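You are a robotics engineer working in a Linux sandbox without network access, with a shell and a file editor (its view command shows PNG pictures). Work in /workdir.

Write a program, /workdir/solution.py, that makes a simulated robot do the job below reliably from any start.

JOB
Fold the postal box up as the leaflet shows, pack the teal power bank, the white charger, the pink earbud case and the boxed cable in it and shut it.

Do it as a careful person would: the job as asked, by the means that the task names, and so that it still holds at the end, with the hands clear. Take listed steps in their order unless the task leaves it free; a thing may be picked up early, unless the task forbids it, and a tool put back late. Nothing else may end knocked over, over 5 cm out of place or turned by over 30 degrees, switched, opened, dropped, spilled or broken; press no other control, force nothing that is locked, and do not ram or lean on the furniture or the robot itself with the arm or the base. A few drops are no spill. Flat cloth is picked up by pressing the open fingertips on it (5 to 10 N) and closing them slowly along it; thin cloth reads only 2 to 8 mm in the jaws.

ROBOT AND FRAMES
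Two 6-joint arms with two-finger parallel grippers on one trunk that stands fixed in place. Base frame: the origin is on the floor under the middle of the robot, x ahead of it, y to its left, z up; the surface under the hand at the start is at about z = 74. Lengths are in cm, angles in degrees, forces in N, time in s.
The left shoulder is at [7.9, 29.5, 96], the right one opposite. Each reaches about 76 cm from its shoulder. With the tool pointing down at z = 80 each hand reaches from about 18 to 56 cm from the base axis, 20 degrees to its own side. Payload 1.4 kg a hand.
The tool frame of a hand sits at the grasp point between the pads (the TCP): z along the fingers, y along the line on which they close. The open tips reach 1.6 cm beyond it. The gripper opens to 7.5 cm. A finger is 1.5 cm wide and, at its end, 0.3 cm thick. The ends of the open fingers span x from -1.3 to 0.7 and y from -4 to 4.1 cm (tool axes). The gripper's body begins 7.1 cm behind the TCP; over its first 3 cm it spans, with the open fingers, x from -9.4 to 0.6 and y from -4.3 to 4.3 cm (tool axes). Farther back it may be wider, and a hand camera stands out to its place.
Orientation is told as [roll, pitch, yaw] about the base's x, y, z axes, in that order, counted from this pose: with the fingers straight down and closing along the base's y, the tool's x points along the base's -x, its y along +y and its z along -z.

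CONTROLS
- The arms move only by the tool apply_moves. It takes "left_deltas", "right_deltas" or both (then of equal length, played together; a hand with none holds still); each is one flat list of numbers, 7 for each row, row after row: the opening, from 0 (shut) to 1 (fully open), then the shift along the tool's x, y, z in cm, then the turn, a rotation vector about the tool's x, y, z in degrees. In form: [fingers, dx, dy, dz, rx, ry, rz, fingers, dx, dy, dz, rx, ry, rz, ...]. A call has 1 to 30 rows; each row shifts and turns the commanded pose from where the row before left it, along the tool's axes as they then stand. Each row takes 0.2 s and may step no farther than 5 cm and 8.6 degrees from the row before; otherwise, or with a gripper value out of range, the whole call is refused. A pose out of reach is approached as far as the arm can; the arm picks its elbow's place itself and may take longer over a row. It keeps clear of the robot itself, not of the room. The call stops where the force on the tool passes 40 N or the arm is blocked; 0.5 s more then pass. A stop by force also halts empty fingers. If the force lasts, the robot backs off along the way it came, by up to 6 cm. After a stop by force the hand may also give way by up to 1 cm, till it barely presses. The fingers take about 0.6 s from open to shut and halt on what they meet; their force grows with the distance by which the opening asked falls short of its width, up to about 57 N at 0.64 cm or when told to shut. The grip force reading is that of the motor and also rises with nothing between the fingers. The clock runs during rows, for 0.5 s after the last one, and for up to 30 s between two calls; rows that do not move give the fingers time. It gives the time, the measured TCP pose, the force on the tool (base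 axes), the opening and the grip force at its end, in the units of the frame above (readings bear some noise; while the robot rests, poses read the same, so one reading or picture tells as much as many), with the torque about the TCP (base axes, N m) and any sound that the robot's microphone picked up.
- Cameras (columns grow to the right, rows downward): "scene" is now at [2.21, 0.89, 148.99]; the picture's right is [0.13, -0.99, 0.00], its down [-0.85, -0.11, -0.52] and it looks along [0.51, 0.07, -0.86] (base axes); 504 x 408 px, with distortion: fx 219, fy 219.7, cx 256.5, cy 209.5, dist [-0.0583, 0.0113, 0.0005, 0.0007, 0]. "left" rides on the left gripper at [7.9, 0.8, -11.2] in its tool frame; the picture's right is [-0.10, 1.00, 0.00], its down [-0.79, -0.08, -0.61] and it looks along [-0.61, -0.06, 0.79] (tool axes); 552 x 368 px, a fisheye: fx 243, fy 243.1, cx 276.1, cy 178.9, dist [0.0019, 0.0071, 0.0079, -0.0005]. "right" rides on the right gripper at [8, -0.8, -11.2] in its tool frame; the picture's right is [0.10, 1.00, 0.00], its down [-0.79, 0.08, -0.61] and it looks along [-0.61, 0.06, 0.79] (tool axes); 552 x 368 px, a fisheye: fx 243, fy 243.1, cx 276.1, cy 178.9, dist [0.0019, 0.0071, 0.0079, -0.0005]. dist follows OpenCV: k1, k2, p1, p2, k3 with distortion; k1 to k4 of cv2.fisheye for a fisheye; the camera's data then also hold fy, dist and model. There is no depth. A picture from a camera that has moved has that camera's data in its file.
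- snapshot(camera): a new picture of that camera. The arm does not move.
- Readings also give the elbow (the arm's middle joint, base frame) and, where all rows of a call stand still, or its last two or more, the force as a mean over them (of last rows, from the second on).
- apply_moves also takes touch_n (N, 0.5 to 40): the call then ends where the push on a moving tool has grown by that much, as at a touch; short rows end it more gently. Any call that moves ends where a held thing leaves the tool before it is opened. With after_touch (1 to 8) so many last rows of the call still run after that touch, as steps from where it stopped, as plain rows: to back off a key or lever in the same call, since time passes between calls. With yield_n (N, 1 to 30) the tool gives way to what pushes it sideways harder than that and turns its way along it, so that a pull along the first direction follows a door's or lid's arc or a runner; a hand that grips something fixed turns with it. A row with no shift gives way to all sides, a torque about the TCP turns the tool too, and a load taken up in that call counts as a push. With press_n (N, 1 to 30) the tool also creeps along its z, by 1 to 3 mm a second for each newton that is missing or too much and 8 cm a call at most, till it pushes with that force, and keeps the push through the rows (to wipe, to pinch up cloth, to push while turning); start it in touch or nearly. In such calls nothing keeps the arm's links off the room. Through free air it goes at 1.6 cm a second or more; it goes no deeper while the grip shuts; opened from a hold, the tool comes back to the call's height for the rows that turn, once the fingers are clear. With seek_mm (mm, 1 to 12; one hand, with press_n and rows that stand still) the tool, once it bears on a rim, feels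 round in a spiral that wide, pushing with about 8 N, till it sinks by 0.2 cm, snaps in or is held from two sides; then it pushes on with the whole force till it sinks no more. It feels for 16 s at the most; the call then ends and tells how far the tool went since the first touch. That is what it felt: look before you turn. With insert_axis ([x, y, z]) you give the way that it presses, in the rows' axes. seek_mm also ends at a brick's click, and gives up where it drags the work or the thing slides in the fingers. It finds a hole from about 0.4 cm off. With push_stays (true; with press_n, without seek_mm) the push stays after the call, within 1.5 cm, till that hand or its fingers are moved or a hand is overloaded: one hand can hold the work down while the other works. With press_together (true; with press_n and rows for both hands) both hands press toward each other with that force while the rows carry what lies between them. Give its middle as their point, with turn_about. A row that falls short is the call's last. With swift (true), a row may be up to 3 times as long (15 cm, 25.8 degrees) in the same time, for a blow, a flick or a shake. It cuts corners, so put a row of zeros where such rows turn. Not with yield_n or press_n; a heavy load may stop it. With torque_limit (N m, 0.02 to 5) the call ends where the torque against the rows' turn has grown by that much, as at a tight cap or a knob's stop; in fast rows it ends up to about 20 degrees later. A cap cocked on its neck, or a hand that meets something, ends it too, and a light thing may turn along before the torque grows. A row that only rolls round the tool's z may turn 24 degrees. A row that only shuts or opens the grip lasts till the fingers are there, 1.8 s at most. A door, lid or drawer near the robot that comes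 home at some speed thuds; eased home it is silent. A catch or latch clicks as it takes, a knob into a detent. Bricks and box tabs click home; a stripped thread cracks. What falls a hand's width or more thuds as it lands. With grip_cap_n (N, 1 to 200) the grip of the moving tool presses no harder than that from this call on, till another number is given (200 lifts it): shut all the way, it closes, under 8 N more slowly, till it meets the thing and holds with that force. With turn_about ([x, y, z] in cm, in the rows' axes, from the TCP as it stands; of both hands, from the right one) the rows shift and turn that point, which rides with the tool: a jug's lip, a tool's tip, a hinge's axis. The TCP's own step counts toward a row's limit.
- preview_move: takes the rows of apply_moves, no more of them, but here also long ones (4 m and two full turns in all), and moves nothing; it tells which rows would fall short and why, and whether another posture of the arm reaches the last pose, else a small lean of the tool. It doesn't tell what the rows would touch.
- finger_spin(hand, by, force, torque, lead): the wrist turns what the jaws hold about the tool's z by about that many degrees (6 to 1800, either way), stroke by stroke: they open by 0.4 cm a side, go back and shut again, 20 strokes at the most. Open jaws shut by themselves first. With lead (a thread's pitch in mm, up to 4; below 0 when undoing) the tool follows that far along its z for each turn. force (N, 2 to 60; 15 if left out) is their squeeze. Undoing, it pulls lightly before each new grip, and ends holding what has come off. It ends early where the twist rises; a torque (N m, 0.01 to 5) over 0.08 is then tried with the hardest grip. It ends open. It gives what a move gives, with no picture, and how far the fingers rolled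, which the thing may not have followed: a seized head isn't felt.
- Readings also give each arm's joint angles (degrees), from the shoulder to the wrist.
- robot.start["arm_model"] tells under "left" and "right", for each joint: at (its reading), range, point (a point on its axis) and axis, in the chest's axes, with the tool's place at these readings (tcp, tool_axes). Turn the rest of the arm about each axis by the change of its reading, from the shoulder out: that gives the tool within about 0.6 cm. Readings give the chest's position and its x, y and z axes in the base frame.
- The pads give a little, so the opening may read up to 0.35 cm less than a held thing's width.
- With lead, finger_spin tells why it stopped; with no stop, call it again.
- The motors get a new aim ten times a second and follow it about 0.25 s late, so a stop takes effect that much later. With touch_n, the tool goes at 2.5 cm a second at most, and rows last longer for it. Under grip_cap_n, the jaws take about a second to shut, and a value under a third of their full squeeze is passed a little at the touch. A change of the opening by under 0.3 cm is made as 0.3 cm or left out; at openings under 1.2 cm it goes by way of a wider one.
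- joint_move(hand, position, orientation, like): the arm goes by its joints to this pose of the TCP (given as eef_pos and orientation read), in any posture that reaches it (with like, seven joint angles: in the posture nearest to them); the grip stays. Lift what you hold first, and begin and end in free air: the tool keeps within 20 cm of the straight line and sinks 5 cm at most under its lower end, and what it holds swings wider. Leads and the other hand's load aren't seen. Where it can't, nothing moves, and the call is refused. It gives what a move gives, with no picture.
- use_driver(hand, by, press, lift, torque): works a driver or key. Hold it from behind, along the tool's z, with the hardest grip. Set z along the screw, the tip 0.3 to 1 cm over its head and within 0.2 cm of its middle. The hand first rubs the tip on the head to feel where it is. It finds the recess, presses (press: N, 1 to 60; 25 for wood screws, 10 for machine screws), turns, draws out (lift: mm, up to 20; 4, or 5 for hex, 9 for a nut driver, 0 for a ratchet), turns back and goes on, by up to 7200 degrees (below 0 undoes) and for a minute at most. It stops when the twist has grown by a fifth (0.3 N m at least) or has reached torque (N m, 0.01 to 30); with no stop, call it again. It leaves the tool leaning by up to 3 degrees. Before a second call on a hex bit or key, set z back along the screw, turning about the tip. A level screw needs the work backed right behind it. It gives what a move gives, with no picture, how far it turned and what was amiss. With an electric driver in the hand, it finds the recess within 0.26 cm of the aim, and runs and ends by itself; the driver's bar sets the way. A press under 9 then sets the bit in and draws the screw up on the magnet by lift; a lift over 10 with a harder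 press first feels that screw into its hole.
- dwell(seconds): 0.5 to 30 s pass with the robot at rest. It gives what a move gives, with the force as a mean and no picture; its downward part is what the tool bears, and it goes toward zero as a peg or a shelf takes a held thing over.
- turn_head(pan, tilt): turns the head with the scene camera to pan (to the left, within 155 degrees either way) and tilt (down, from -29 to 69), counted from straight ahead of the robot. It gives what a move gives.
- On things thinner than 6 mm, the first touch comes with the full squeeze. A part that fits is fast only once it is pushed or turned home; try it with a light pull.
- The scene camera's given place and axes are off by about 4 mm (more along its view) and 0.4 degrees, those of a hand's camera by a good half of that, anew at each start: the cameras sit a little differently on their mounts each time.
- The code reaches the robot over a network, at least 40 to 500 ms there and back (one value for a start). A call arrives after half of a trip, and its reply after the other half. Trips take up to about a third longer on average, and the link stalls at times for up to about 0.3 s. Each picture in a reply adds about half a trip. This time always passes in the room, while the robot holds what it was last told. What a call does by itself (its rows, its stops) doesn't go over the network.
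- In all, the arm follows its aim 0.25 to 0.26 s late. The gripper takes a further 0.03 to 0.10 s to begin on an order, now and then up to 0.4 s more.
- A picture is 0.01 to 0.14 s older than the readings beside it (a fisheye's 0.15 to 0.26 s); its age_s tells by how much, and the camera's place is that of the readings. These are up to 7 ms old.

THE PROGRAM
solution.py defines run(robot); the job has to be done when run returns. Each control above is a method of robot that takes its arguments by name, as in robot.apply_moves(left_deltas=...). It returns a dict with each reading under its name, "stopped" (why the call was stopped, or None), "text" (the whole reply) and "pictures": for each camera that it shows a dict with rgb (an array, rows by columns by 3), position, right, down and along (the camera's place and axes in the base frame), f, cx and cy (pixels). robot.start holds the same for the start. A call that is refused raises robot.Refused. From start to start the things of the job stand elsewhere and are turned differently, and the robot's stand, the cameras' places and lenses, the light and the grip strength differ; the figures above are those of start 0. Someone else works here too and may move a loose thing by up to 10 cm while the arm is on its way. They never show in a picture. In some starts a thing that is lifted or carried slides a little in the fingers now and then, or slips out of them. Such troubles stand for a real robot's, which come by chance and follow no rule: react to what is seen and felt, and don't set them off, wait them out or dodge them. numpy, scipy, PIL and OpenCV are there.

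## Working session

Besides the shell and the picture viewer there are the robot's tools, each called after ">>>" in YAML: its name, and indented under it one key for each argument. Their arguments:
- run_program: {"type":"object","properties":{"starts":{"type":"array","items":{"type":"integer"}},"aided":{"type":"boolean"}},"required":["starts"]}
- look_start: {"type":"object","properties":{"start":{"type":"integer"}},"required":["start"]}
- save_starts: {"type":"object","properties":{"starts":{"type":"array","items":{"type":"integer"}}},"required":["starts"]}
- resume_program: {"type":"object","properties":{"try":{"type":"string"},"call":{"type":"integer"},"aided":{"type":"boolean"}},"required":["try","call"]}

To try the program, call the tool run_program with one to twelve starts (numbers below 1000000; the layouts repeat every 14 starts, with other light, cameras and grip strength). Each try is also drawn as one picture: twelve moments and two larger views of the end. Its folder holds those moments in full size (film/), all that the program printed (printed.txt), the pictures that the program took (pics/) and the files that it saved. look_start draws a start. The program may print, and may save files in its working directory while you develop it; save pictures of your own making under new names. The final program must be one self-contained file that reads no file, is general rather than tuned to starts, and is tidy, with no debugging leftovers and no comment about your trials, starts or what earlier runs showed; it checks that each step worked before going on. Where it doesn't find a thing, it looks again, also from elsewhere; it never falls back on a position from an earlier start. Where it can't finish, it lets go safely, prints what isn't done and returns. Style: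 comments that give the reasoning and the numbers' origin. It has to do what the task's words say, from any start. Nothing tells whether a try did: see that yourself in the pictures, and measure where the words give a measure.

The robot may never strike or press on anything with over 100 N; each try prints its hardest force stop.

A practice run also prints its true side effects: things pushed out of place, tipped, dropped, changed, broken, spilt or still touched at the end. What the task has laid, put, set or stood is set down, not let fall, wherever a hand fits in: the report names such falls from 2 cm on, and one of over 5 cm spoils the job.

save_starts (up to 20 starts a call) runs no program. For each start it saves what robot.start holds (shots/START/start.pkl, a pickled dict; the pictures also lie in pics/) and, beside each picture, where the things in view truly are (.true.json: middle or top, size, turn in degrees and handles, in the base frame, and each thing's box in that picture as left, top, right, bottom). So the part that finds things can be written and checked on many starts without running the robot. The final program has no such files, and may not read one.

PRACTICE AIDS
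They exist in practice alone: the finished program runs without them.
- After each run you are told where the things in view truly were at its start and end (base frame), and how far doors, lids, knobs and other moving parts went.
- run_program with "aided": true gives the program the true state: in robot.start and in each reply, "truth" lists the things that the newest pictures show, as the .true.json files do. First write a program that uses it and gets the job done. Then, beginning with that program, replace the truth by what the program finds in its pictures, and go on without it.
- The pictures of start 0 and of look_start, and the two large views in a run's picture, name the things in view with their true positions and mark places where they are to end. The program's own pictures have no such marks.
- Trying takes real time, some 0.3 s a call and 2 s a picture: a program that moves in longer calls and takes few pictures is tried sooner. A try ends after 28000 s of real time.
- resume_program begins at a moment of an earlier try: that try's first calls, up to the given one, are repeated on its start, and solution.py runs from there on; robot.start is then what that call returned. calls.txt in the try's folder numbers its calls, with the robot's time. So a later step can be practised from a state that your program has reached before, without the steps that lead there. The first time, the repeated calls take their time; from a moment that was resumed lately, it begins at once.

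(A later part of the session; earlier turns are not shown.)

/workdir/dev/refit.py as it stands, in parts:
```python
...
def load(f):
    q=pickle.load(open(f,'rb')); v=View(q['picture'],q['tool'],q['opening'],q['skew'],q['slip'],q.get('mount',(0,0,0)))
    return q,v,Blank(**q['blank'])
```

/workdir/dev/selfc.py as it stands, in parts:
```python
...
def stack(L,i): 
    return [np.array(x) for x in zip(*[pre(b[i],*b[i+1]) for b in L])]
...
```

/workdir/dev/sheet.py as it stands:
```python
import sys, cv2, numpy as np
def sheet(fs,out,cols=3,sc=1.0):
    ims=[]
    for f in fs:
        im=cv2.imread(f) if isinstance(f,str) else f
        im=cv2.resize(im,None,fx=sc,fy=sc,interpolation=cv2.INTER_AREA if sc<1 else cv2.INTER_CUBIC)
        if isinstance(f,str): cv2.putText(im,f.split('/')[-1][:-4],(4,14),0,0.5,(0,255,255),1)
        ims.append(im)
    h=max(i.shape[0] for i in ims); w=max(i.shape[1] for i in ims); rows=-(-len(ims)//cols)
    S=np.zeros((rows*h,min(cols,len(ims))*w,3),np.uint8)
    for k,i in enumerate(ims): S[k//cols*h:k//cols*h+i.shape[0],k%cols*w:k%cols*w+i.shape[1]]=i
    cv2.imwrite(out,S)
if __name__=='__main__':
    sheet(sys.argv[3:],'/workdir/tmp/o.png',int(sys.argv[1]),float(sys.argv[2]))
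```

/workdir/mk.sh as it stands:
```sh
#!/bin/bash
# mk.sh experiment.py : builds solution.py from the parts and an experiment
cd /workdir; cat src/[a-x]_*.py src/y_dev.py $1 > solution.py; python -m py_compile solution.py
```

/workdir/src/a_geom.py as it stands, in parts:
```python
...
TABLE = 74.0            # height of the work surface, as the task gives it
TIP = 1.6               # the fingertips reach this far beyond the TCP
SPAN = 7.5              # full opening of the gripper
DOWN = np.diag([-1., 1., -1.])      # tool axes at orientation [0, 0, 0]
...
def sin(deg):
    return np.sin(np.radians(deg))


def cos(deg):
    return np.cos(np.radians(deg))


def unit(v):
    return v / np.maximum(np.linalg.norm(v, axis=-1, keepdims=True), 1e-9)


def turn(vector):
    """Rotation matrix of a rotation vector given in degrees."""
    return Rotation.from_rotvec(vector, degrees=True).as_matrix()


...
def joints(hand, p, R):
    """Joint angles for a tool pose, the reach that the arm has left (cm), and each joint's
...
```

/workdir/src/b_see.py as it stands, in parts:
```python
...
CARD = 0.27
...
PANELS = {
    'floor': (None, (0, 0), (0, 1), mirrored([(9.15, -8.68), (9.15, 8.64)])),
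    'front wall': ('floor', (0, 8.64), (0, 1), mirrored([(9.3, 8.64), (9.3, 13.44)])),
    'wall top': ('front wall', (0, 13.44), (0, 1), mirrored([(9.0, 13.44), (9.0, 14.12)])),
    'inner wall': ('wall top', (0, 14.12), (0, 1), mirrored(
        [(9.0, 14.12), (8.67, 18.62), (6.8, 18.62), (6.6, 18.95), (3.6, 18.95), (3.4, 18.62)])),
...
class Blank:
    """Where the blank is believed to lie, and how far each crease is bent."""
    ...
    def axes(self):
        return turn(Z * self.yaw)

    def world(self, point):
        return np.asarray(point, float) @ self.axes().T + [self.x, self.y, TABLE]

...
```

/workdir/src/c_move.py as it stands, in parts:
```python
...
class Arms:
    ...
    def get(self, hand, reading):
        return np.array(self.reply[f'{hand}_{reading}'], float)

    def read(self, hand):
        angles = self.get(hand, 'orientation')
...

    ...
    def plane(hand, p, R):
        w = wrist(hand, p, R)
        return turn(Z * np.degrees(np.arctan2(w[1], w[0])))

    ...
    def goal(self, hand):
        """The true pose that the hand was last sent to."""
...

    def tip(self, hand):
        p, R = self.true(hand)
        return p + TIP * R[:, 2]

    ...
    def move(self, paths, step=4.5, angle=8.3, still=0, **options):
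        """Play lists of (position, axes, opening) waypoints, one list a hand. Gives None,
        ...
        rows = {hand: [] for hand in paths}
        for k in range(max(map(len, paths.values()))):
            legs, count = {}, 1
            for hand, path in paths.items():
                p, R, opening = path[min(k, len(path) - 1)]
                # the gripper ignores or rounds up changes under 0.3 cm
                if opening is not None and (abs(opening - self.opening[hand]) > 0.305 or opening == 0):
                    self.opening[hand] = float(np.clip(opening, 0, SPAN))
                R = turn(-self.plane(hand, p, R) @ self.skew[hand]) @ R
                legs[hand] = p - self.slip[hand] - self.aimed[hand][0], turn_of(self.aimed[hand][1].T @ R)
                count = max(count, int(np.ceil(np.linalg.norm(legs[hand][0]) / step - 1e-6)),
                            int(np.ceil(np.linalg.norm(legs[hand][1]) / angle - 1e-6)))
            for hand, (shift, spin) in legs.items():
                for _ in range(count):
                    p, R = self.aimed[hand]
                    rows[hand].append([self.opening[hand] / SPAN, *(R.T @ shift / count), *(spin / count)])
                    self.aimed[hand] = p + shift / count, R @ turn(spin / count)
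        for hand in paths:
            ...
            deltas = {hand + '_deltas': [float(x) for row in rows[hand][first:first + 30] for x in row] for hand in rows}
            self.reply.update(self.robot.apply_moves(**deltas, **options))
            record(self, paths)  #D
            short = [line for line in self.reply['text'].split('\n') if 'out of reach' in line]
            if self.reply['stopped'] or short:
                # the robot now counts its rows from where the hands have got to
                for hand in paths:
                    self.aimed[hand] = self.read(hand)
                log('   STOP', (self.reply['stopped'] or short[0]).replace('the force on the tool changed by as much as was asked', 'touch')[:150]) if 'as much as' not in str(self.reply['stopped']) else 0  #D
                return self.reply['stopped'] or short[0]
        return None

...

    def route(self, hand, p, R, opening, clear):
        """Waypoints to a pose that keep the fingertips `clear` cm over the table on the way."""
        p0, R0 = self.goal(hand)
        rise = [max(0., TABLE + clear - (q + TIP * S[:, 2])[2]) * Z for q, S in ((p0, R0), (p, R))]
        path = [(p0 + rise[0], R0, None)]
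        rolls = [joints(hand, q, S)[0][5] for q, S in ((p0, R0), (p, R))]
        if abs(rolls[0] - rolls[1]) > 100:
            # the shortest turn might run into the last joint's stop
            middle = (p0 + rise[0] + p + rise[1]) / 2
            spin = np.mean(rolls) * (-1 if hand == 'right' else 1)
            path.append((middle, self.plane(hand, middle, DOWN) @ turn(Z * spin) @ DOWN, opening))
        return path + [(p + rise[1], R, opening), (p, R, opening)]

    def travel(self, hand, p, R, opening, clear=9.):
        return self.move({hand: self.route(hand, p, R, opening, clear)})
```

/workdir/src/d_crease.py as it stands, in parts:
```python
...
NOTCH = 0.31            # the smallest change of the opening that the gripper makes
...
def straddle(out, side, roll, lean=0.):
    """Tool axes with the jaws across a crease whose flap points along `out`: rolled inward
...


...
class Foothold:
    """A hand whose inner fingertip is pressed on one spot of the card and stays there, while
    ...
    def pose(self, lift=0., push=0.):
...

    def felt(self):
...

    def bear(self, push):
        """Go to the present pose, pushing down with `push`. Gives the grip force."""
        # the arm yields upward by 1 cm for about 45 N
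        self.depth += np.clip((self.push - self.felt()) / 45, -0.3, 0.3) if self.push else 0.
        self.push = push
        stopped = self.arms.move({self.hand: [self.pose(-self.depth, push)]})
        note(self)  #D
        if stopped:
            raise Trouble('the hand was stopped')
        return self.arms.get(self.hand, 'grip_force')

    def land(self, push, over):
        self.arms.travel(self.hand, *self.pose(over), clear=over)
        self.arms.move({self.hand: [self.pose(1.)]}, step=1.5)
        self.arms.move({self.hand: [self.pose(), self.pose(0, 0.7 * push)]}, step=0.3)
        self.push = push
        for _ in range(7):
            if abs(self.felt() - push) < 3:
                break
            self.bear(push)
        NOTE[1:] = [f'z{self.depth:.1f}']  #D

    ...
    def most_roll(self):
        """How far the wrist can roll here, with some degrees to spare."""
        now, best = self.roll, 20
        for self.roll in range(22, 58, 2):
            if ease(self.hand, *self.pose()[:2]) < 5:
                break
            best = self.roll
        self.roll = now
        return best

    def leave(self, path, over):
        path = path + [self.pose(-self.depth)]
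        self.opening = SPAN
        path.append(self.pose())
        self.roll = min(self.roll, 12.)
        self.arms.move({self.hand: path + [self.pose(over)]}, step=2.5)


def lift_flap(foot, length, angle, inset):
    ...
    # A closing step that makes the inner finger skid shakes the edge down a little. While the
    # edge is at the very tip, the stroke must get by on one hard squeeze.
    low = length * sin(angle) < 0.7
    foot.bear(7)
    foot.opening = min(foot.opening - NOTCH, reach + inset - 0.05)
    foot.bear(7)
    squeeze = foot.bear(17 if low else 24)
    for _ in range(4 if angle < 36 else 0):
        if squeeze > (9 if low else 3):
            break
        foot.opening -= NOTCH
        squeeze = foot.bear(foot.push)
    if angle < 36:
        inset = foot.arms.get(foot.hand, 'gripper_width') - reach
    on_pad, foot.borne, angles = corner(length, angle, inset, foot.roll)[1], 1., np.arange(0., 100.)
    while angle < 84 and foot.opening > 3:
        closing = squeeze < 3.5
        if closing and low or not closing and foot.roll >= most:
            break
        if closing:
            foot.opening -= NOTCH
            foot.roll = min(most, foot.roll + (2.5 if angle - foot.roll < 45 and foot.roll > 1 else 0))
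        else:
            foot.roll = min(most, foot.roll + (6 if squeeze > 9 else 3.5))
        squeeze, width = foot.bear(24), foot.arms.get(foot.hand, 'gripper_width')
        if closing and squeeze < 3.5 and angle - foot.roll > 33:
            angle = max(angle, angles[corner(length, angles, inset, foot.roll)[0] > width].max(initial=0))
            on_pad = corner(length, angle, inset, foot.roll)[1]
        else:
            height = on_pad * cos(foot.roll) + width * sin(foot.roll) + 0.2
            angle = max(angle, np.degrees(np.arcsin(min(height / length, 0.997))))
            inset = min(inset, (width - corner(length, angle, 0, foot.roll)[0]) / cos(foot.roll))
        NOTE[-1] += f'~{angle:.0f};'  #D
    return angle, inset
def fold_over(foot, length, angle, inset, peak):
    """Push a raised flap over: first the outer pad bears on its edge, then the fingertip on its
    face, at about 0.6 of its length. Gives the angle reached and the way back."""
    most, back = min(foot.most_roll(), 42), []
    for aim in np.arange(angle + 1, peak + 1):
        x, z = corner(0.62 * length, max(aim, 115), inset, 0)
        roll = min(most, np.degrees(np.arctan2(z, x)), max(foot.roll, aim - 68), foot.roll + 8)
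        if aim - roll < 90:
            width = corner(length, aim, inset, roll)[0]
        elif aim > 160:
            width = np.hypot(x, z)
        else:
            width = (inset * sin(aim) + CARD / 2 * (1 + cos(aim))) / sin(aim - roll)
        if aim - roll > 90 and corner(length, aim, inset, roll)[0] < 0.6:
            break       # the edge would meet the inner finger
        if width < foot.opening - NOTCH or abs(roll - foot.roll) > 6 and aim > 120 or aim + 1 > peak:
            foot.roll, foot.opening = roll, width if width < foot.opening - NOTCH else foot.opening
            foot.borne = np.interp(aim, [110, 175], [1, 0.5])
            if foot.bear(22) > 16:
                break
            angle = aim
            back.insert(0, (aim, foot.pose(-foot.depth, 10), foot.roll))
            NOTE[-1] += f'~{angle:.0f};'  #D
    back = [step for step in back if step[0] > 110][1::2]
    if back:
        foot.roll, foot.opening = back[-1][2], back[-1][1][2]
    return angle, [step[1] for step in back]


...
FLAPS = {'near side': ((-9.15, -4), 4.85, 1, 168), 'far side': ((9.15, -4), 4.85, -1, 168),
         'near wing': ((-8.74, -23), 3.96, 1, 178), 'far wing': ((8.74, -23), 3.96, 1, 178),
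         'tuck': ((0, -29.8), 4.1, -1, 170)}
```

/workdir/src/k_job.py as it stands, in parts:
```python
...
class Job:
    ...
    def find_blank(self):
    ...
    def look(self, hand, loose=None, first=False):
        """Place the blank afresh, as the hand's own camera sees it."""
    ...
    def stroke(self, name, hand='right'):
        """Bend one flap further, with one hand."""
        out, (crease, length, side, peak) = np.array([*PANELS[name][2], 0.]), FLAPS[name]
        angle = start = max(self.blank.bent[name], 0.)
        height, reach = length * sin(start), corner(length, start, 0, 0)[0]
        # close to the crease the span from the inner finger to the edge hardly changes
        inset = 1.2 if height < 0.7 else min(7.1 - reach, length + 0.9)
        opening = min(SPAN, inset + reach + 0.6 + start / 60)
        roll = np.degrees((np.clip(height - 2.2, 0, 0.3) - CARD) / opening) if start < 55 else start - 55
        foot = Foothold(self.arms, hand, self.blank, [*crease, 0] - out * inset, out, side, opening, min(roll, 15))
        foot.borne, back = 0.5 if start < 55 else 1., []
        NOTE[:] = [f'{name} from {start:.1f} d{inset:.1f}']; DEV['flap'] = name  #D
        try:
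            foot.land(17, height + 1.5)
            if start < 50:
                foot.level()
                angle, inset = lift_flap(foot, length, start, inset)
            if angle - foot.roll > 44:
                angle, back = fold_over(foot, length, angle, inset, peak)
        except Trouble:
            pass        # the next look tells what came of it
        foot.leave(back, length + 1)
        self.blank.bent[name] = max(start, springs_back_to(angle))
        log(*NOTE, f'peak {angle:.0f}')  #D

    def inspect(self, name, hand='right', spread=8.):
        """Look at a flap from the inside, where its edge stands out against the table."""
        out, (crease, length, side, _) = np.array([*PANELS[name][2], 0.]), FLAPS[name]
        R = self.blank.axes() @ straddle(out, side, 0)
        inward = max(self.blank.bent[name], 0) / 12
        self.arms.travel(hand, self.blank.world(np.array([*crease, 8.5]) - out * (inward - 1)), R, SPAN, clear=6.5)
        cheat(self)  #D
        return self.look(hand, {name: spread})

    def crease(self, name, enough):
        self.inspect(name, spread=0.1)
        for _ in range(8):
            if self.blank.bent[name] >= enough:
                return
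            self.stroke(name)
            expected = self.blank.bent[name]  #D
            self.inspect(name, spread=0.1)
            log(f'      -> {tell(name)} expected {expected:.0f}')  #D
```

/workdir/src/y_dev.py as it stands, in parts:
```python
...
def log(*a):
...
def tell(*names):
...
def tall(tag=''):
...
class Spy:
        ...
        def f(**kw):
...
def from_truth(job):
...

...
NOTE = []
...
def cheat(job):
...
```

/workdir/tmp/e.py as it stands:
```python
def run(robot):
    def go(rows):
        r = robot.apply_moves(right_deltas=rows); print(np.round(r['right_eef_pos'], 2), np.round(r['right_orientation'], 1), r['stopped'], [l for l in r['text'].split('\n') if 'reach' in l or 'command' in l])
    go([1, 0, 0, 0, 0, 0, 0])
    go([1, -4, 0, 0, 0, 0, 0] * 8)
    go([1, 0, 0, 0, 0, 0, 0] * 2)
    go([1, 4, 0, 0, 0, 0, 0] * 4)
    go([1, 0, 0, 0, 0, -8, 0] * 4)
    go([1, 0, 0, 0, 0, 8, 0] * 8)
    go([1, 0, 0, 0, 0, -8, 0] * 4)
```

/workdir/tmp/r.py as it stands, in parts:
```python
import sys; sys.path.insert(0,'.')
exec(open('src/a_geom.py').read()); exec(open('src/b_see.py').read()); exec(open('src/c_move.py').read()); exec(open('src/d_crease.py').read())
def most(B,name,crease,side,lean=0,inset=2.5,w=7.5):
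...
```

>>> run_program:
  starts: [0]
  aided: true

```text
start 0: the program ran to its end; ended at 10 s after 7 calls; force stops 0; side effects: none; picture: runs/047_start0/film.png
truly, at the start (base frame, cm): postal box middle [42.1, -12.9, 74.1], turned 176.0 degrees; teal power bank middle [62.7, 11.8, 75.7], turned 148.0 degrees; postal box inside top [42.0, -13.1, 74.3], turned 176.0 degrees; white charger middle [55.9, 16.0, 75.7], turned 148.0 degrees; pink earbud case middle [49.6, 20.0, 75.7], turned 148.0 degrees; boxed cable middle [42.8, 24.2, 75.6], turned 148.0 degrees; postal box right side middle [30.5, -12.1, 74.1], turned to 0.0 degrees (shut 90.0, open 0.0); postal box right front ear middle [31.3, -0.9, 74.1], turned to -0.0 degrees (shut 90.0, open 0.0); postal box front wall middle [42.8, -1.8, 74.1], turned to -0.0 degrees (shut 90.0, open 0.0); postal box wall top middle [43.0, 0.9, 74.1], turned to -0.0 degrees (shut 90.0, open 0.0); postal box inner wall middle [43.2, 3.6, 74.1], turned to 0.0 degrees (shut 90.0, open 0.0); postal box right back ear middle [29.8, -23.1, 74.1], turned to 0.0 degrees (shut 90.0, open 0.0); postal box back wall middle [41.3, -23.9, 74.1], turned to -0.0 degrees (shut 90.0, open 0.0); work tray middle [52.9, 18.4, 74.3], turned 148.0 degrees; postal box left side middle [53.6, -13.7, 74.1], turned to 0.0 degrees (shut 90.0, open 0.0); postal box left front ear middle [54.4, -2.5, 74.1], turned to -0.0 degrees (shut 90.0, open 0.0)
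truly, at the end (base frame, cm): postal box middle [42.1, -12.9, 74.1], turned 176.0 degrees; teal power bank middle [62.7, 11.8, 75.7], turned 148.0 degrees; postal box inside top [42.0, -13.1, 74.3], turned 176.0 degrees; white charger middle [55.9, 16.0, 75.7], turned 148.0 degrees; pink earbud case middle [49.6, 20.0, 75.7], turned 148.0 degrees; boxed cable middle [42.8, 24.2, 75.6], turned 148.0 degrees; postal box right side middle [30.5, -12.1, 74.1], turned to 0.0 degrees (shut 90.0, open 0.0); postal box right front ear middle [31.3, -0.9, 74.1], turned to -0.0 degrees (shut 90.0, open 0.0); postal box right back ear middle [29.8, -23.1, 74.1], turned to 0.0 degrees (shut 90.0, open 0.0); postal box front wall middle [42.8, -1.8, 74.1], turned to -0.0 degrees (shut 90.0, open 0.0); work tray middle [52.9, 18.4, 74.3], turned 148.0 degrees; postal box wall top middle [43.0, 0.9, 74.1], turned to -0.0 degrees (shut 90.0, open 0.0); postal box inner wall middle [43.2, 3.6, 74.1], turned to 0.0 degrees (shut 90.0, open 0.0); postal box back wall middle [41.3, -23.9, 74.1], turned to -0.0 degrees (shut 90.0, open 0.0); postal box right lid wing middle [30.0, -34.0, 74.1], turned to 0.0 degrees (shut 90.0, open 0.0); postal box left side middle [53.6, -13.7, 74.1], turned to 0.0 degrees (shut 90.0, open 0.0)
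truly, parts that move: postal box right side turns from 90 (shut) to 0 (open) degrees: 0 at the start, 0 to 0 on the way, 0 at the end; postal box right front ear turns from 90 (shut) to 0 (open) degrees: -0 at the start, -0 to -0 on the way, -0 at the end; postal box front wall turns from 90 (shut) to 0 (open) degrees: -0 at the start, -0 to -0 on the way, -0 at the end; postal box wall top turns from 90 (shut) to 0 (open) degrees: -0 at the start, -0 to -0 on the way, -0 at the end; postal box inner wall turns from 90 (shut) to 0 (open) degrees: 0 at the start, 0 to 0 on the way, 0 at the end; postal box right back ear turns from 90 (shut) to 0 (open) degrees: 0 at the start, 0 to 0 on the way, 0 at the end; postal box back wall turns from 90 (shut) to 0 (open) degrees: -0 at the start, -0 to -0 on the way, -0 at the end; postal box left side turns from 90 (shut) to 0 (open) degrees: 0 at the start, 0 to 0 on the way, 0 at the end
[32.29 -7.92 95.32] [0.1 0.4 0.3] None []
[41.71 -8.   95.31] [ 0.   0.4 -0.1] None ['right hand out of reach, approached as far as the arm can: row 3 (row 3: joint 4 at its end (1 is at the shoulder); short by 2.6 cm and 0.0 degrees)']
[41.71 -7.95 95.24] [ 0.   0.4 -0.1] None []
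[25.71 -8.26 94.98] [-0.2  0.8  0.7] None []
[25.72 -7.91 95.36] [  0.5 -31.3   0.3] None []
[25.67 -8.01 95.15] [-0.1 23.1  0. ] None ['right hand out of reach, approached as far as the arm can: row 8 (row 8: joint 4 at its end (1 is at the shoulder); short by 0.1 cm and 8.0 degrees)']
[25.53 -8.04 95.19] [ 0.7 -8.3  0.3] None []
```

```bash
cd /workdir; python dev/sheet.py 3 0.75 runs/046_start0/v00[4-9].jpg; python - <<'EOF'
import pickle,numpy as np
for k in range(3,10):
    d=pickle.load(open(f'/workdir/runs/046_start0/v{k:03d}.pkl','rb')); b=d['blank']
    print(k,np.round(d['tool'][0],1),d['skew'].round(1),d['slip'].round(2),np.round([b['x'],b['y'],b['yaw']],1),d['box']['centre'],round(d['box']['yaw']%360-180),d['opening'])
EOF
```

```text
3 [ 32.3 -17.2  82.5] [ 2.1 -3.9 -2.5] [-0.21  0.23  0.01] [ 42.4 -13.2  -4.1] [42.1, -12.9, 74.1] -4 7.51
4 [ 33.  -16.7  82.4] [ 2.  -4.  -2.6] [-0.21  0.23 -0.05] [ 42.3 -13.2  -3.7] [42.0, -12.9, 74.1] -4 7.51
5 [ 33.  -16.4  79.2] [ 0.6 -4.6 -2. ] [-0.2   0.26 -0.02] [ 42.9 -12.7  -2.7] [43.1, -13.2, 74.1] -4 7.42
6 [ 34.5 -16.5  79. ] [-0.8 -3.3 -1.7] [-0.2   0.29 -0.39] [ 45.  -13.7  -3.6] [44.8, -13.9, 74.1] -4 7.4
7 [ 38.  -17.4  82.8] [ 1.3 -4.4 -2.1] [-0.21  0.24 -0.1 ] [ 46.8 -14.1   1.8] [46.5, -13.9, 74.1] 1 7.48
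8 [ 43.  -18.3  82.5] [ 1.3 -5.  -2.1] [-0.22  0.24 -0.06] [ 46.8 -14.3   1.7] [46.4, -14.0, 74.1] 1 7.51
9 [ 43.7 -18.3  80.2] [ 1.3 -5.  -1.7] [-0.22  0.23  0.03] [ 46.5 -14.1   2.9] [46.1, -14.2, 74.1] 2 7.45
```

View /workdir/tmp/o.png

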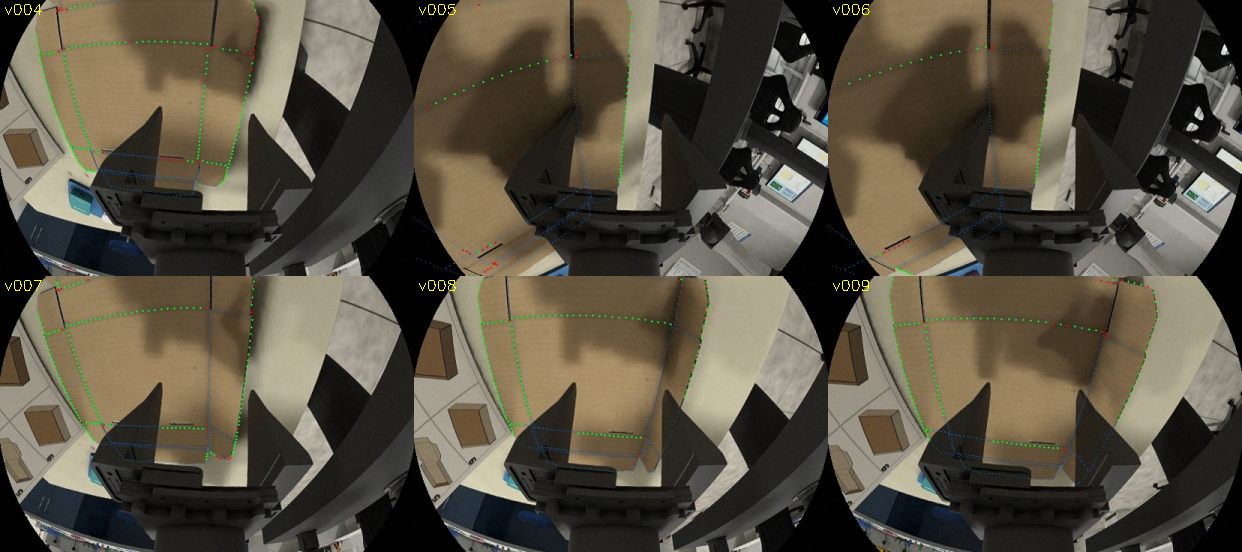

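```bash
cd /workdir; python - <<'EOF'
import re
s=open('src/c_move.py').read()
s=s.replace('''    def tip(self, hand):''','''    def asked(self, hand, p, R):
        """What the motors must read for the hand to be truly at a pose."""
        return p - self.slip[hand], turn(-self.plane(hand, p, R) @ self.skew[hand]) @ R

    def ease(self, hand, p, R, *_):
        return ease(hand, *self.asked(hand, p, R))

    def tip(self, hand):''')
s=s.replace('''                R = turn(-self.plane(hand, p, R) @ self.skew[hand]) @ R
                legs[hand] = p - self.slip[hand] - self.aimed[hand][0]''','''                p, R = self.asked(hand, p, R)
                legs[hand] = p - self.aimed[hand][0]''')
old=s[s.index("    def route("):s.index("    def travel(")]
new='''    def raised(self, hand, p, R, clear):
        """The pose lifted till both fingertips are `clear` cm over the table; where the arm
        can't do that, the hand tilts its wrist toward the shoulder."""
        tip = p + TIP * R[:, 2]
        for tilt in range(0, 61, 4):
            S = turn(-tilt * self.plane(hand, p, R)[:, 1]) @ R
            q = tip - TIP * S[:, 2] + max(0., TABLE + clear + SPAN / 2 * abs(S[2, 1]) - tip[2]) * Z
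            if self.ease(hand, q, S) > 4:
                return q, S
        return q + TIP * (S[:, 2] - R[:, 2]), R

    def route(self, hand, p, R, opening, clear):
        """Waypoints to a pose that keep the fingertips `clear` cm over the table on the way."""
        ends = [self.raised(hand, *pose, clear) for pose in (self.goal(hand), (p, R))]
        path = [(*ends[0], None)]
        rolls = [joints(hand, *pose)[0][5] for pose in ends]
        if abs(rolls[0] - rolls[1]) > 100:
            # the shortest turn might run into the last joint's stop
            middle = (ends[0][0] + ends[1][0]) / 2
            spin = np.mean(rolls) * (-1 if hand == 'right' else 1)
            path.append((*self.raised(hand, middle, self.plane(hand, middle, DOWN) @ turn(Z * spin) @ DOWN, clear), opening))
        return path + [(*ends[1], opening), (p, R, opening)]

'''
s=s.replace(old,new)
s=s.replace("log('   STOP', (self.reply['stopped'] or short[0]).replace('the force on the tool changed by as much as was asked', 'touch')[:150]) if 'as much as' not in str(self.reply['stopped']) else 0  #D","stopnote(self.reply['stopped'] or short[0])  #D")
open('src/c_move.py','w').write(s)

s=open('src/d_crease.py').read()
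s=s.replace('''        return self.arms.get(self.hand, 'grip_force')

    def land''','''        return self.squeeze()

    def squeeze(self):
        """The outer pad's force. The jaws give 1 cm for 62 N, and on a rolled hand half of
        what the inner finger bears along them helps to close them."""
        give = self.arms.get(self.hand, 'gripper_width') - self.arms.opening[self.hand]
        grip = self.arms.get(self.hand, 'grip_force')
        return (grip if grip > 1 else min(62 * give, 0.)) + self.felt() * sin(max(self.roll, 0)) / 2

    def land''').replace("Gives the grip force.","Gives the squeeze.")
s=s.replace('''        self.arms.travel(self.hand, *self.pose(over), clear=over)
        self.arms.move({self.hand: [self.pose(1.)]}, step=1.5)''','''        self.arms.travel(self.hand, *self.arms.raised(self.hand, *self.pose()[:2], over), self.opening, over)
        self.arms.move({self.hand: [self.pose(1.)]}, step=1.5)''')
s=s.replace("if ease(self.hand, *self.pose()[:2]) < 5:","if min(self.arms.ease(self.hand, *self.pose(0.3, push)) for push in (0, 24)) < 3:")
s=s.replace('''        path = path + [self.pose(-self.depth)]
        self.opening = SPAN
        path.append(self.pose())
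        self.roll = min(self.roll, 12.)
        self.arms.move({self.hand: path + [self.pose(over)]}, step=2.5)''','''        """Let go by way of `path`, open the jaws, and roll back while rising."""
        self.opening, self.roll = SPAN, min(self.roll, self.most_roll() - 6)
        path = path + [self.pose(-self.depth, 6), self.pose(0.3)]
        self.roll = min(self.roll, 5.)
        self.arms.move({self.hand: path + [(*self.arms.raised(self.hand, *self.pose()[:2], over), SPAN)]}, step=2.5)''')
s=s.replace("if closing and low or not closing and foot.roll >= most:","if closing and low or foot.roll >= most and not closing:")
s=s.replace("""        if squeeze > (9 if low else 3):""","""        if squeeze > (9 if low else 3.5):""")
s=s.replace("closing = squeeze < 3.5\n","closing = squeeze < (7 if low else 4.5)\n")
s=s.replace("(6 if squeeze > 9 else 3.5)","(6 if squeeze > 10 else 3.5)")
s=s.replace("if closing and squeeze < 3.5 and angle - foot.roll > 33:","if closing and squeeze < 4.5 and angle - foot.roll > 33:")
s=s.replace("if foot.bear(22) > 16:","if foot.bear(22) > 22:")
open('src/d_crease.py','w').write(s)

s=open('src/k_job.py').read()
s=s.replace("inset = 1.2 if height < 0.7 else min(7.1 - reach, length + 0.9)","inset = 1.0 if height < 0.7 else min(7.0 - reach, length + 0.9)")
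s=s.replace("""        roll = np.degrees((np.clip(height - 2.2, 0, 0.3) - CARD) / opening) if start < 55 else start - 55
""","""        roll = -np.degrees(CARD / opening) if start < 50 else 2.
""").replace("min(roll, 15))","roll)").replace("0.5 if start < 55 else 1.","0.5 if start < 50 else 1.")
old=s[s.index("    def inspect("):s.index("    def crease(")]
new='''    def inspect(self, name, hand='right', spread=8., inward=6.):
        """Look at a flap from the inside, where its edge stands out against the table."""
        out, (crease, length, side, _) = np.array([*PANELS[name][2], 0.]), FLAPS[name]
        R = self.blank.axes() @ straddle(out, side, 0)
        spot = self.blank.world(np.array([*crease, 2]) - out * inward)
        self.arms.travel(hand, *self.arms.raised(hand, spot, R, 7), SPAN, clear=7)
        cheat(self)  #D
        return self.look(hand, {name: spread})

    def drag(self, x, y, hand='right'):
        """Slide the blank: the fingertips hold on card better than card does on the table."""
        by = np.array([x - self.blank.x, y - self.blank.y, 0])
        foot = Foothold(self.arms, hand, self.blank, (-2, -4), X, -1, 3.)
        foot.borne = 0.5
        NOTE[:] = ['drag']; DEV['flap'] = 'floor'  #D
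        foot.land(10, 7)
        foot.blank = self.blank = Blank(x, y, self.blank.yaw, self.blank.bent)
        self.arms.move({hand: [foot.pose(-foot.depth, 10)]}, step=1.)
        self.arms.move({hand: [foot.pose(), (*self.arms.raised(hand, *foot.pose()[:2], 7), None)]}, step=1.5)
        log(*NOTE, by.round(1))  #D

'''
s=s.replace(old,new)
s=s.replace('''            self.stroke(name)
''','''            if np.hypot(self.blank.x - 39, self.blank.y + 15) > 2:
                self.drag(39, -15)
                self.inspect(name, spread=0.1)
            self.stroke(name)
''').replace('''            self.inspect(name, spread=0.1)
            log(''','''            self.inspect(name, spread=0.1, inward=0); self.inspect(name, spread=0.1)
            log(''')
open('src/k_job.py','w').write(s)
s=open('src/y_dev.py').read()
s=s.replace("""g{a.get(h, 'grip_force'):.0f} w{a.get(h, 'gripper_width'):.1f}\"""","""S{foot.squeeze():.0f} w{a.get(h, 'gripper_width'):.1f}\"""")
s+='''
def stopnote(t):
    import inspect
    if 'as much as' in t: return
    who = '<'.join(f.function for f in inspect.stack()[2:5])
    t = t.replace('out of reach, approached as far as the arm can', 'OOR').replace('(1 is at the shoulder)', '').replace('the force on the tool passed its limit at', 'force').split('(the readings')[0]
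    log('   STOP', who + ' ' + t[:110]); DEV['stops'] = DEV.get('stops', 0) + 1
    if DEV['stops'] > DEV.get('maxstops', 2): log(*NOTE); raise SystemExit
'''
open('src/y_dev.py','w').write(s)
EOF
./mk.sh tmp/e.py
```

```text
(no output)
```

>>> run_program:
  starts: [0]
  aided: true

```text
start 0: the program ran to its end; ended at 10 s after 7 calls; force stops 0; side effects: none; picture: runs/048_start0/film.png
truly, at the start (base frame, cm): postal box middle [42.1, -12.9, 74.1], turned 176.0 degrees; teal power bank middle [62.7, 11.8, 75.7], turned 148.0 degrees; postal box inside top [42.0, -13.1, 74.3], turned 176.0 degrees; white charger middle [55.9, 16.0, 75.7], turned 148.0 degrees; pink earbud case middle [49.6, 20.0, 75.7], turned 148.0 degrees; boxed cable middle [42.8, 24.2, 75.6], turned 148.0 degrees; postal box right side middle [30.5, -12.1, 74.1], turned to 0.0 degrees (shut 90.0, open 0.0); postal box right front ear middle [31.3, -0.9, 74.1], turned to -0.0 degrees (shut 90.0, open 0.0); postal box front wall middle [42.8, -1.8, 74.1], turned to -0.0 degrees (shut 90.0, open 0.0); postal box wall top middle [43.0, 0.9, 74.1], turned to -0.0 degrees (shut 90.0, open 0.0); postal box inner wall middle [43.2, 3.6, 74.1], turned to 0.0 degrees (shut 90.0, open 0.0); postal box right back ear middle [29.8, -23.1, 74.1], turned to 0.0 degrees (shut 90.0, open 0.0); postal box back wall middle [41.3, -23.9, 74.1], turned to -0.0 degrees (shut 90.0, open 0.0); work tray middle [52.9, 18.4, 74.3], turned 148.0 degrees; postal box left side middle [53.6, -13.7, 74.1], turned to 0.0 degrees (shut 90.0, open 0.0); postal box left front ear middle [54.4, -2.5, 74.1], turned to -0.0 degrees (shut 90.0, open 0.0)
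truly, at the end (base frame, cm): postal box middle [42.1, -12.9, 74.1], turned 176.0 degrees; teal power bank middle [62.7, 11.8, 75.7], turned 148.0 degrees; postal box inside top [42.0, -13.1, 74.3], turned 176.0 degrees; white charger middle [55.9, 16.0, 75.7], turned 148.0 degrees; pink earbud case middle [49.6, 20.0, 75.7], turned 148.0 degrees; boxed cable middle [42.8, 24.2, 75.6], turned 148.0 degrees; postal box right side middle [30.5, -12.1, 74.1], turned to 0.0 degrees (shut 90.0, open 0.0); postal box right front ear middle [31.3, -0.9, 74.1], turned to -0.0 degrees (shut 90.0, open 0.0); postal box right back ear middle [29.8, -23.1, 74.1], turned to 0.0 degrees (shut 90.0, open 0.0); postal box front wall middle [42.8, -1.8, 74.1], turned to -0.0 degrees (shut 90.0, open 0.0); postal box wall top middle [43.0, 0.9, 74.1], turned to -0.0 degrees (shut 90.0, open 0.0); work tray middle [52.9, 18.4, 74.3], turned 148.0 degrees; postal box inner wall middle [43.2, 3.6, 74.1], turned to 0.0 degrees (shut 90.0, open 0.0); postal box back wall middle [41.3, -23.9, 74.1], turned to -0.0 degrees (shut 90.0, open 0.0); postal box right lid wing middle [30.0, -34.0, 74.1], turned to 0.0 degrees (shut 90.0, open 0.0); postal box left side middle [53.6, -13.7, 74.1], turned to 0.0 degrees (shut 90.0, open 0.0)
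truly, parts that move: postal box right side turns from 90 (shut) to 0 (open) degrees: 0 at the start, 0 to 0 on the way, 0 at the end; postal box right front ear turns from 90 (shut) to 0 (open) degrees: -0 at the start, -0 to -0 on the way, -0 at the end; postal box front wall turns from 90 (shut) to 0 (open) degrees: -0 at the start, -0 to -0 on the way, -0 at the end; postal box wall top turns from 90 (shut) to 0 (open) degrees: -0 at the start, -0 to -0 on the way, -0 at the end; postal box inner wall turns from 90 (shut) to 0 (open) degrees: 0 at the start, 0 to 0 on the way, 0 at the end; postal box right back ear turns from 90 (shut) to 0 (open) degrees: 0 at the start, 0 to 0 on the way, 0 at the end; postal box back wall turns from 90 (shut) to 0 (open) degrees: -0 at the start, -0 to -0 on the way, -0 at the end; postal box left side turns from 90 (shut) to 0 (open) degrees: 0 at the start, 0 to 0 on the way, 0 at the end
[32.29 -7.92 95.32] [0.1 0.4 0.3] None []
[41.75 -7.99 95.39] [ 0.1  0.3 -0.1] None ['right hand out of reach, approached as far as the arm can: row 3 (row 3: joint 4 at its end (1 is at the shoulder); short by 2.6 cm and 0.0 degrees)']
[41.69 -7.99 95.3 ] [ 0.   0.4 -0.1] None []
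[25.69 -8.21 94.96] [-0.1  0.7  0.7] None []
[25.64 -7.89 95.34] [  0.5 -31.5   0.4] None []
[25.65 -8.02 95.14] [-0.1 23.2  0. ] None ['right hand out of reach, approached as far as the arm can: row 8 (row 8: joint 4 at its end (1 is at the shoulder); short by 0.1 cm and 8.0 degrees)']
[25.58 -7.99 95.13] [ 0.5 -8.3  0.4] None []
```

```bash
cd /workdir; f=$(ls -d runs/* | tail -1); head -c -2900 $f/printed.txt
```

```text
(no output)
```

```bash
cd /workdir; cat > tmp/e.py <<'EOF'
def run(robot):
    job = Job(Spy(robot)); job.find_blank(); job.look('right', first=True); DEV.update(quiet=True)
    for n in ('near side', 'far side'):
        job.crease(n, 80)
    tall()
EOF
./mk.sh tmp/e.py
```

```text
(no output)
```

>>> run_program:
  starts: [0]
  aided: true

```text
start 0: the program ran to its end; ended at 515 s after 710 calls; force stops 1, the hardest at 40 N; side effects: none; picture: runs/049_start0/film.png
truly, at the start (base frame, cm): postal box middle [42.1, -12.9, 74.1], turned 176.0 degrees; teal power bank middle [62.7, 11.8, 75.7], turned 148.0 degrees; postal box inside top [42.0, -13.1, 74.3], turned 176.0 degrees; white charger middle [55.9, 16.0, 75.7], turned 148.0 degrees; pink earbud case middle [49.6, 20.0, 75.7], turned 148.0 degrees; boxed cable middle [42.8, 24.2, 75.6], turned 148.0 degrees; postal box right side middle [30.5, -12.1, 74.1], turned to 0.0 degrees (shut 90.0, open 0.0); postal box right front ear middle [31.3, -0.9, 74.1], turned to -0.0 degrees (shut 90.0, open 0.0); postal box front wall middle [42.8, -1.8, 74.1], turned to -0.0 degrees (shut 90.0, open 0.0); postal box wall top middle [43.0, 0.9, 74.1], turned to -0.0 degrees (shut 90.0, open 0.0); postal box inner wall middle [43.2, 3.6, 74.1], turned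 to 0.0 degrees (shut 90.0, open 0.0); postal box right back ear middle [29.8, -23.1, 74.1], turned to 0.0 degrees (shut 90.0, open 0.0); postal box back wall middle [41.3, -23.9, 74.1], turned to -0.0 degrees (shut 90.0, open 0.0); work tray middle [52.9, 18.4, 74.3], turned 148.0 degrees; postal box left side middle [53.6, -13.7, 74.1], turned to 0.0 degrees (shut 90.0, open 0.0); postal box left front ear middle [54.4, -2.5, 74.1], turned to -0.0 degrees (shut 90.0, open 0.0)
truly, at the end (base frame, cm): postal box middle [38.1, -15.5, 74.2], turned 180.0 degrees; teal power bank middle [62.7, 11.8, 75.7], turned 148.0 degrees; postal box inside top [38.1, -15.6, 74.3], turned 180.0 degrees; white charger middle [55.9, 16.0, 75.7], turned 148.0 degrees; pink earbud case middle [49.6, 20.0, 75.7], turned 148.0 degrees; boxed cable middle [42.8, 24.2, 75.6], turned 148.0 degrees; postal box left side middle [47.7, -15.5, 76.5], turned to 80.8 degrees (shut 90.0, open 0.0); postal box left back ear middle [47.6, -26.5, 76.5], turned to -0.6 degrees (shut 90.0, open 0.0); postal box back wall middle [38.1, -26.5, 74.2], turned to -0.0 degrees (shut 90.0, open 0.0); postal box right side middle [28.7, -15.4, 76.5], turned to 81.9 degrees (shut 90.0, open 0.0); postal box right back ear middle [28.6, -26.4, 76.5], turned to 0.3 degrees (shut 90.0, open 0.0); postal box left front ear middle [47.8, -4.3, 76.5], turned to -0.6 degrees (shut 90.0, open 0.0); postal box front wall middle [38.2, -4.4, 74.2], turned to 0.2 degrees (shut 90.0, open 0.0); postal box wall top middle [38.2, -1.6, 74.2], turned to -0.1 degrees (shut 90.0, open 0.0); postal box lid middle [38.0, -37.1, 74.1], turned to 0.0 degrees (shut 90.0, open 0.0); postal box right front ear middle [28.7, -4.1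, 76.5], turned to -0.0 degrees (shut 90.0, open 0.0)
truly, parts that move: postal box right side turns from 90 (shut) to 0 (open) degrees: 0 at the start, 0 to 140.5 on the way, 81.9 at the end; postal box right front ear turns from 90 (shut) to 0 (open) degrees: -0 at the start, -12.7 to -0 on the way, -0 at the end; postal box front wall turns from 90 (shut) to 0 (open) degrees: -0 at the start, -0 to 0.5 on the way, 0.2 at the end; postal box wall top turns from 90 (shut) to 0 (open) degrees: -0 at the start, -0.1 to -0 on the way, -0.1 at the end; postal box inner wall turns from 90 (shut) to 0 (open) degrees: 0 at the start, 0 to 0 on the way, -0 at the end; postal box right back ear turns from 90 (shut) to 0 (open) degrees: 0 at the start, -12.7 to 0.3 on the way, 0.3 at the end; postal box back wall turns from 90 (shut) to 0 (open) degrees: -0 at the start, -0 to 0.3 on the way, -0 at the end; postal box left side turns from 90 (shut) to 0 (open) degrees: 0 at the start, 0 to 137.5 on the way, 80.8 at the end
 S7 w3.1~161; r13:140 S6 w3.1~167; r12:140 S7 w3.1~168; peak 168
      -> 83 expected 89
drag z-0.4 [-3.6  0.6  0. ]
far side from 0.3 d1.0 z0.0 (-3.6) (-3.0) (-2.4) (-2.7) (-3.0) r-3:0 S0 w6.5 N12 r-3:0 S-1 w5.8 r-3:0 S-3 w5.8 r-3:0 S2 w5.5 r-3:1 S11 w5.4 r3:8 S10 w5.4~6; r9:14 S10 w5.3 N18~13; r13:18 S9 w5.3 N19~17; r16:21 S9 w5.3~20; r20:25 S9 w5.3~24; r23:7 S1 w5.1~27; peak 27
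      -> 7 expected 10
drag z-0.3 [-2.7  0.4  0. ]
far side from 6.7 d1.0 z0.0 (-3.6) (-3.0) r-3:7 S0 w6.6 r-3:7 S-0 w5.8 r-3:7 S-0 w5.8 r-3:7 S-1 w5.5 r-3:7 S5 w5.2 r-3:8 S9 w5.0 r-3:9 S9 w4.7 r1:12 S9 w4.7~9; r4:16 S9 w4.6~13; r8:19 S9 w4.6~16; r11:23 S9 w4.6~19; r15:26 S9 w4.6~23; r18:30 S8 w4.6~26; r22:34 S8 w4.6~29; r25:37 S8 w4.6~33; r29:41 S9 w4.6~36; r32:44 S8 w4.5~39; r36:48 S7 w4.5~42; r39:52 S4 w4.5 N19~45; peak 45
      -> 22 expected 20
far side from 22.0 d2.5 z0.0 (-3.3) (-4.5) (-3.9) (-3.3) (-3.6) (-3.9) r-4:22 S-1 w7.5 r-4:22 S0 w7.0 N11 r-4:22 S0 w7.0 r-4:22 S-0 w6.6 r-4:23 S2 w6.4 r-4:24 S8 w6.1 r-0:29 S4 w6.0~26; r-0:29 S12 w6.0~26; r6:37 S7 w5.8~34; r9:42 S3 w5.8~39; r12:46 S5 w5.4~41; r15:50 S1 w5.4~46; r18:52 S7 w5.1~48; r21:57 S3 w5.1~53; r24:59 S6 w4.8 N19~54; r27:63 S3 w4.8 N20~58; r30:63 S6 w4.5 N19~58; r33:67 S3 w4.4~62; r36:66 S8 w4.1 N15~62; r39:69 S8 w4.1 N13~63; r43:73 S9 w4.1 N18~66; r46:76 S8 w4.1 N16~68; r50:81 S8 w4.1 N16~71; r53:84 S-1 w4.0 N15~72; r56:88 S16 w3.9 N16~72; r56:89 S17 w3.9 N16~72; peak 72
      -> 48 expected 35
far side from 48.1 d3.7 z0.0 (-3.3) (-4.5) r-4:48 S-1 w7.5 r-4:48 S0 w7.0 N14 r-4:48 S0 w7.0 r-4:48 S0 w6.7 N20~48; r-4:48 S0 w6.3~53; r-4:51 S0 w6.0~57; r-4:55 S0 w5.8~61; r-4:60 S-2 w5.4~66; r-4:64 S-1 w5.1~70; r-4:68 S1 w4.8~73; r-4:71 S2 w4.5~77; r-4:74 S0 w4.2~80; r-4:79 S2 w3.9~84; r4:87 S1 w3.9~121; r12:100 S0 w3.4~122; r20:107 S1 w3.4~123; r28:113 S0 w3.3 N16~124; r36:117 S-1 w3.3 N11~125; r42:121 S-0 w3.3 N11~126; r42:126 S-3 w2.9 N16~129; r42:130 S-3 w2.5 N16~134; r42:134 S-5 w2.2 N15~141; r42:136 S-1 w1.9~148; r42:138 S9 w1.7 N15~155; peak 155
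      -> 79 expected 81
far side from 79.2 d5.8 z0.0 r10:80 S2 w7.2~83; r18:91 S-1 w6.7~93; r26:100 S-0 w6.4~101; r30:105 S0 w6.0 N18~107; r30:109 S-1 w5.7 N17~111; r30:113 S-0 w5.4~115; r30:116 S1 w5.0~119; r30:120 S1 w4.7~125; r30:123 S-2 w4.3~131; r29:128 S2 w4.0~138; r27:133 S4 w3.8~145; r24:136 S7 w3.5~152; r19:137 S7 w3.2~160; r13:137 S7 w3.2~167; r12:137 S7 w3.2~168; peak 168
      -> 81 expected 89
    ([38.1, -15.5, 74.2], 0, 0) {'near side': 82, 'far side': 81}
```

```bash
cd /workdir; f=$(ls -d runs/* | tail -1); head -c -2900 $f/printed.txt
```

```text
  v1 s 0.88 at 41.7,-12.8,-4 err[-0.4  0.1 -0.1]
  v2 r 0.98 at 42.5,-13.7,-4 err[ 0.4 -0.8 -0. ] [ 2.3 -4.2 -2.5] [-0.2  0.2  0.1]
drag z0.0 [-3.5 -1.8  0. ]
near side from 0.1 d1.0 z-0.0 (-3.6) (-3.0) (-3.3) r-3:0 S0 w6.5 N12 r-3:0 S-3 w5.8 r-3:0 S-3 w5.8 r-3:0 S5 w5.6 r-3:1 S15 w5.4 r3:8 S15 w5.4~6; r9:15 S15 w5.4~13; r15:22 S13 w5.3~19; r21:29 S11 w5.3~26; r27:36 S9 w5.2~32; r30:13 S-1 w5.1~35; peak 35
      -> 13 expected 14
drag z0.1 [-2.1 -1.   0. ]
near side from 12.6 d2.2 z0.1 (-3.3) (-4.5) (-3.9) (-3.3) (-2.7) r-3:13 S-1 w7.5 N12 r-3:13 S0 w7.0 r-3:13 S0 w7.0 N19 r-3:13 S11 w6.9 r3:22 S8 w6.8~21; r7:27 S5 w6.7~26; r10:32 S2 w6.6~31; r13:37 S13 w6.5~34; r19:46 S4 w6.4~43; r21:49 S10 w6.2~46; r25:54 S5 w6.1~51; r28:56 S5 w6.0~57; r32:58 S6 w6.0~63; r35:58 S7 w6.0~71; r38:29 S4 w6.0~78; r38:29 S-2 w5.6~78; r38:29 S7 w5.6~86; r38:29 S0 w4.6~87; r38:29 S7 w4.4~92; r38:29 S-0 w3.9~97; r38:29 S-1 w3.5~102; r38:29 S-3 w3.1~107; r38:29 S6 w3.1~111; r38:29 S-0 w2.5~115; r38:29 S-3 w2.2~119; r38:29 S6 w2.0~123; r38:29 S3 w1.6~127; r38:29 S-1 w1.2~138; peak 138
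      -> 29 expected 71
   STOP bear<lift_flap<stroke stopped in row 1 (right hand): force 40 N 
near side from 28.9 d2.7 z0.1 (-3.3) (-2.7) r-3:29 S-1 w7.5 N14 r-3:29 S0 w7.0 r-3:29 S-1 w6.9 r-3:30 S10 w6.8 r1:36 S4 w6.7~34; r1:37 S10 w6.5~34; r7:46 S1 w6.3~44; r9:52 S6 w6.1~47; r13:56 S1 w6.0~53; r15:61 S6 w5.8~56; r19:64 S1 w5.7~63; r21:68 S6 w5.4~65; r25:72 S1 w5.3~73; r25:70 S8 w5.1~73; r28:74 S-0 w5.0~75; r28:73 S10 w4.8~75; r32:77 S-1 w4.7~76; r34:39 S-6 w4.4 N1 peak 29
      -> 39 expected 29
drag z-0.3 [-2.7 -0.3  0. ]
near side from 38.8 d3.1 z-0.3 (-1.5) r-1:35 S-1 w7.5 r-1:38 S0 w7.0 r-1:38 S0 w7.0 N19 r-1:43 S0 w6.7~43; r-1:47 S1 w6.4~47; r-1:53 S1 w6.0~53; r-1:57 S-1 w5.7~58; r-1:61 S-0 w5.4~62; r-1:65 S0 w5.1~66; r-1:68 S0 w4.8~69; r-1:72 S0 w4.5~73; r-1:77 S-2 w4.1~78; r-1:80 S1 w3.9~81; r-1:84 S0 w3.6~84; r7:97 S8 w3.3~98; r15:108 S13 w3.0~119; r23:114 S8 w2.9~121; r31:119 S5 w2.9~122; r34:125 S5 w2.6~126; r34:130 S8 w2.3~136; r34:134 S8 w1.9~145; peak 145
      -> 75 expected 76
drag z-0.1 [-2.5  0.   0. ]
near side from 74.4 d5.6 z-0.4 r10:71 S2 w7.1~81; r18:83 S-3 w6.7~91; r26:92 S1 w6.3~100; r31:98 S0 w6.0~106; r31:103 S-3 w5.6~110; r31:107 S-4 w5.2~114; r31:111 S-5 w4.9~118; r31:116 S-3 w4.6~123; r31:116 S6 w4.6~129; r30:121 S1 w4.0~135; r29:127 S5 w3.7~142; r26:134 S5 w3.4~149; r22:136 S7 w3.1~157; r16:136 S6 w3.1
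```

```bash
cd /workdir; python - <<'EOF'
s=open('src/k_job.py').read()
s+='''
    def fold_ear(self, name, hand='right'):
        """With the inner fingertip on the card just beyond the ear's sweep, walk the outer one
        round the ear's hinge."""
        end, which, _ = name.split()
        su, sv = 1 if end == 'far' else -1, 1 if which == 'front' else -1
        tilt = cos(self.blank.bent[end + ' side'])

        def spot(a, b, height):
            """A point `a` inward of the ear's hinge and `b` beyond it, where the side is `height` high."""
            return np.array([su * (9.15 + height * tilt - a), sv * (8.31 + b), 0])

        heel = spot(6.2, 1.2, 3)
        walk = [(spot(-1.0, 2.8, 4.7), 2)] + [(spot(a, b, 3), roll) for a, b, roll in
                                              ((1, 3, 6), (2.4, 2.3, 10), (3, 0.5, 14), (2.6, -1.5, 15), (1.6, -2.7, 15))]

        def poses(side):
            foot = Foothold(self.arms, hand, self.blank, heel, X, side, SPAN, lean=-20 * side)
            for (p, r), (q, s) in zip(walk, walk[1:]):
                for t in np.arange(0 if p is walk[0][0] else 0.25, 1.1, 0.25):
                    reach, foot.roll = p + t * (q - p) - heel, r + t * (s - r)
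                    foot.out, width = unit(reach), min(SPAN, np.linalg.norm(reach) / cos(foot.roll))
                    foot.opening = width if abs(width - foot.opening) > NOTCH else foot.opening
                    yield foot

        side = max((1, -1), key=lambda side: min(min(self.arms.ease(hand, *foot.pose()), 12) for foot in poses(side)) - 0.5 * side * su * sv)
        NOTE[:] = [f'{name} side {side}']; DEV['flap'] = f'{name},{end} side'  #D
        back = []
        for k, foot in enumerate(poses(side)):
            if k == 0:
                foot.land(18, 6)
            elif k % 2 == 0:
                foot.bear(18)
                back.insert(0, foot.pose(-foot.depth, 18))
        self.arms.move({hand: back[1:5] + [(*self.arms.raised(hand, *back[4][:2], 6.5), None)]}, step=2.5)
        log(*NOTE, '->', tell(name, end + ' side'))  #D
'''
open('src/k_job.py','w').write(s)
s=open('src/y_dev.py').read()
s+='''
def resumed(robot, skew=(2.1, -4.1, -2.4), slip=(-0.2, 0.23, 0.)):
    job = Job(Spy(robot)); from_truth(job); job.arms.skew['right'] = np.array(skew); job.arms.slip['right'] = np.array(slip); DEV.update(quiet=True)
    return job
'''
open('src/y_dev.py','w').write(s)
EOF
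cat > tmp/e.py <<'EOF'
def run(robot):
    job = resumed(robot)
    for n in ('near front ear', 'far front ear', 'near back ear', 'far back ear'):
        job.inspect(n.split()[0] + ' side', spread=0.1, inward=9)
        job.fold_ear(n)
    job.inspect('near side', spread=0.1, inward=9); tall()
EOF
./mk.sh tmp/e.py
```

```text
(no output)
```

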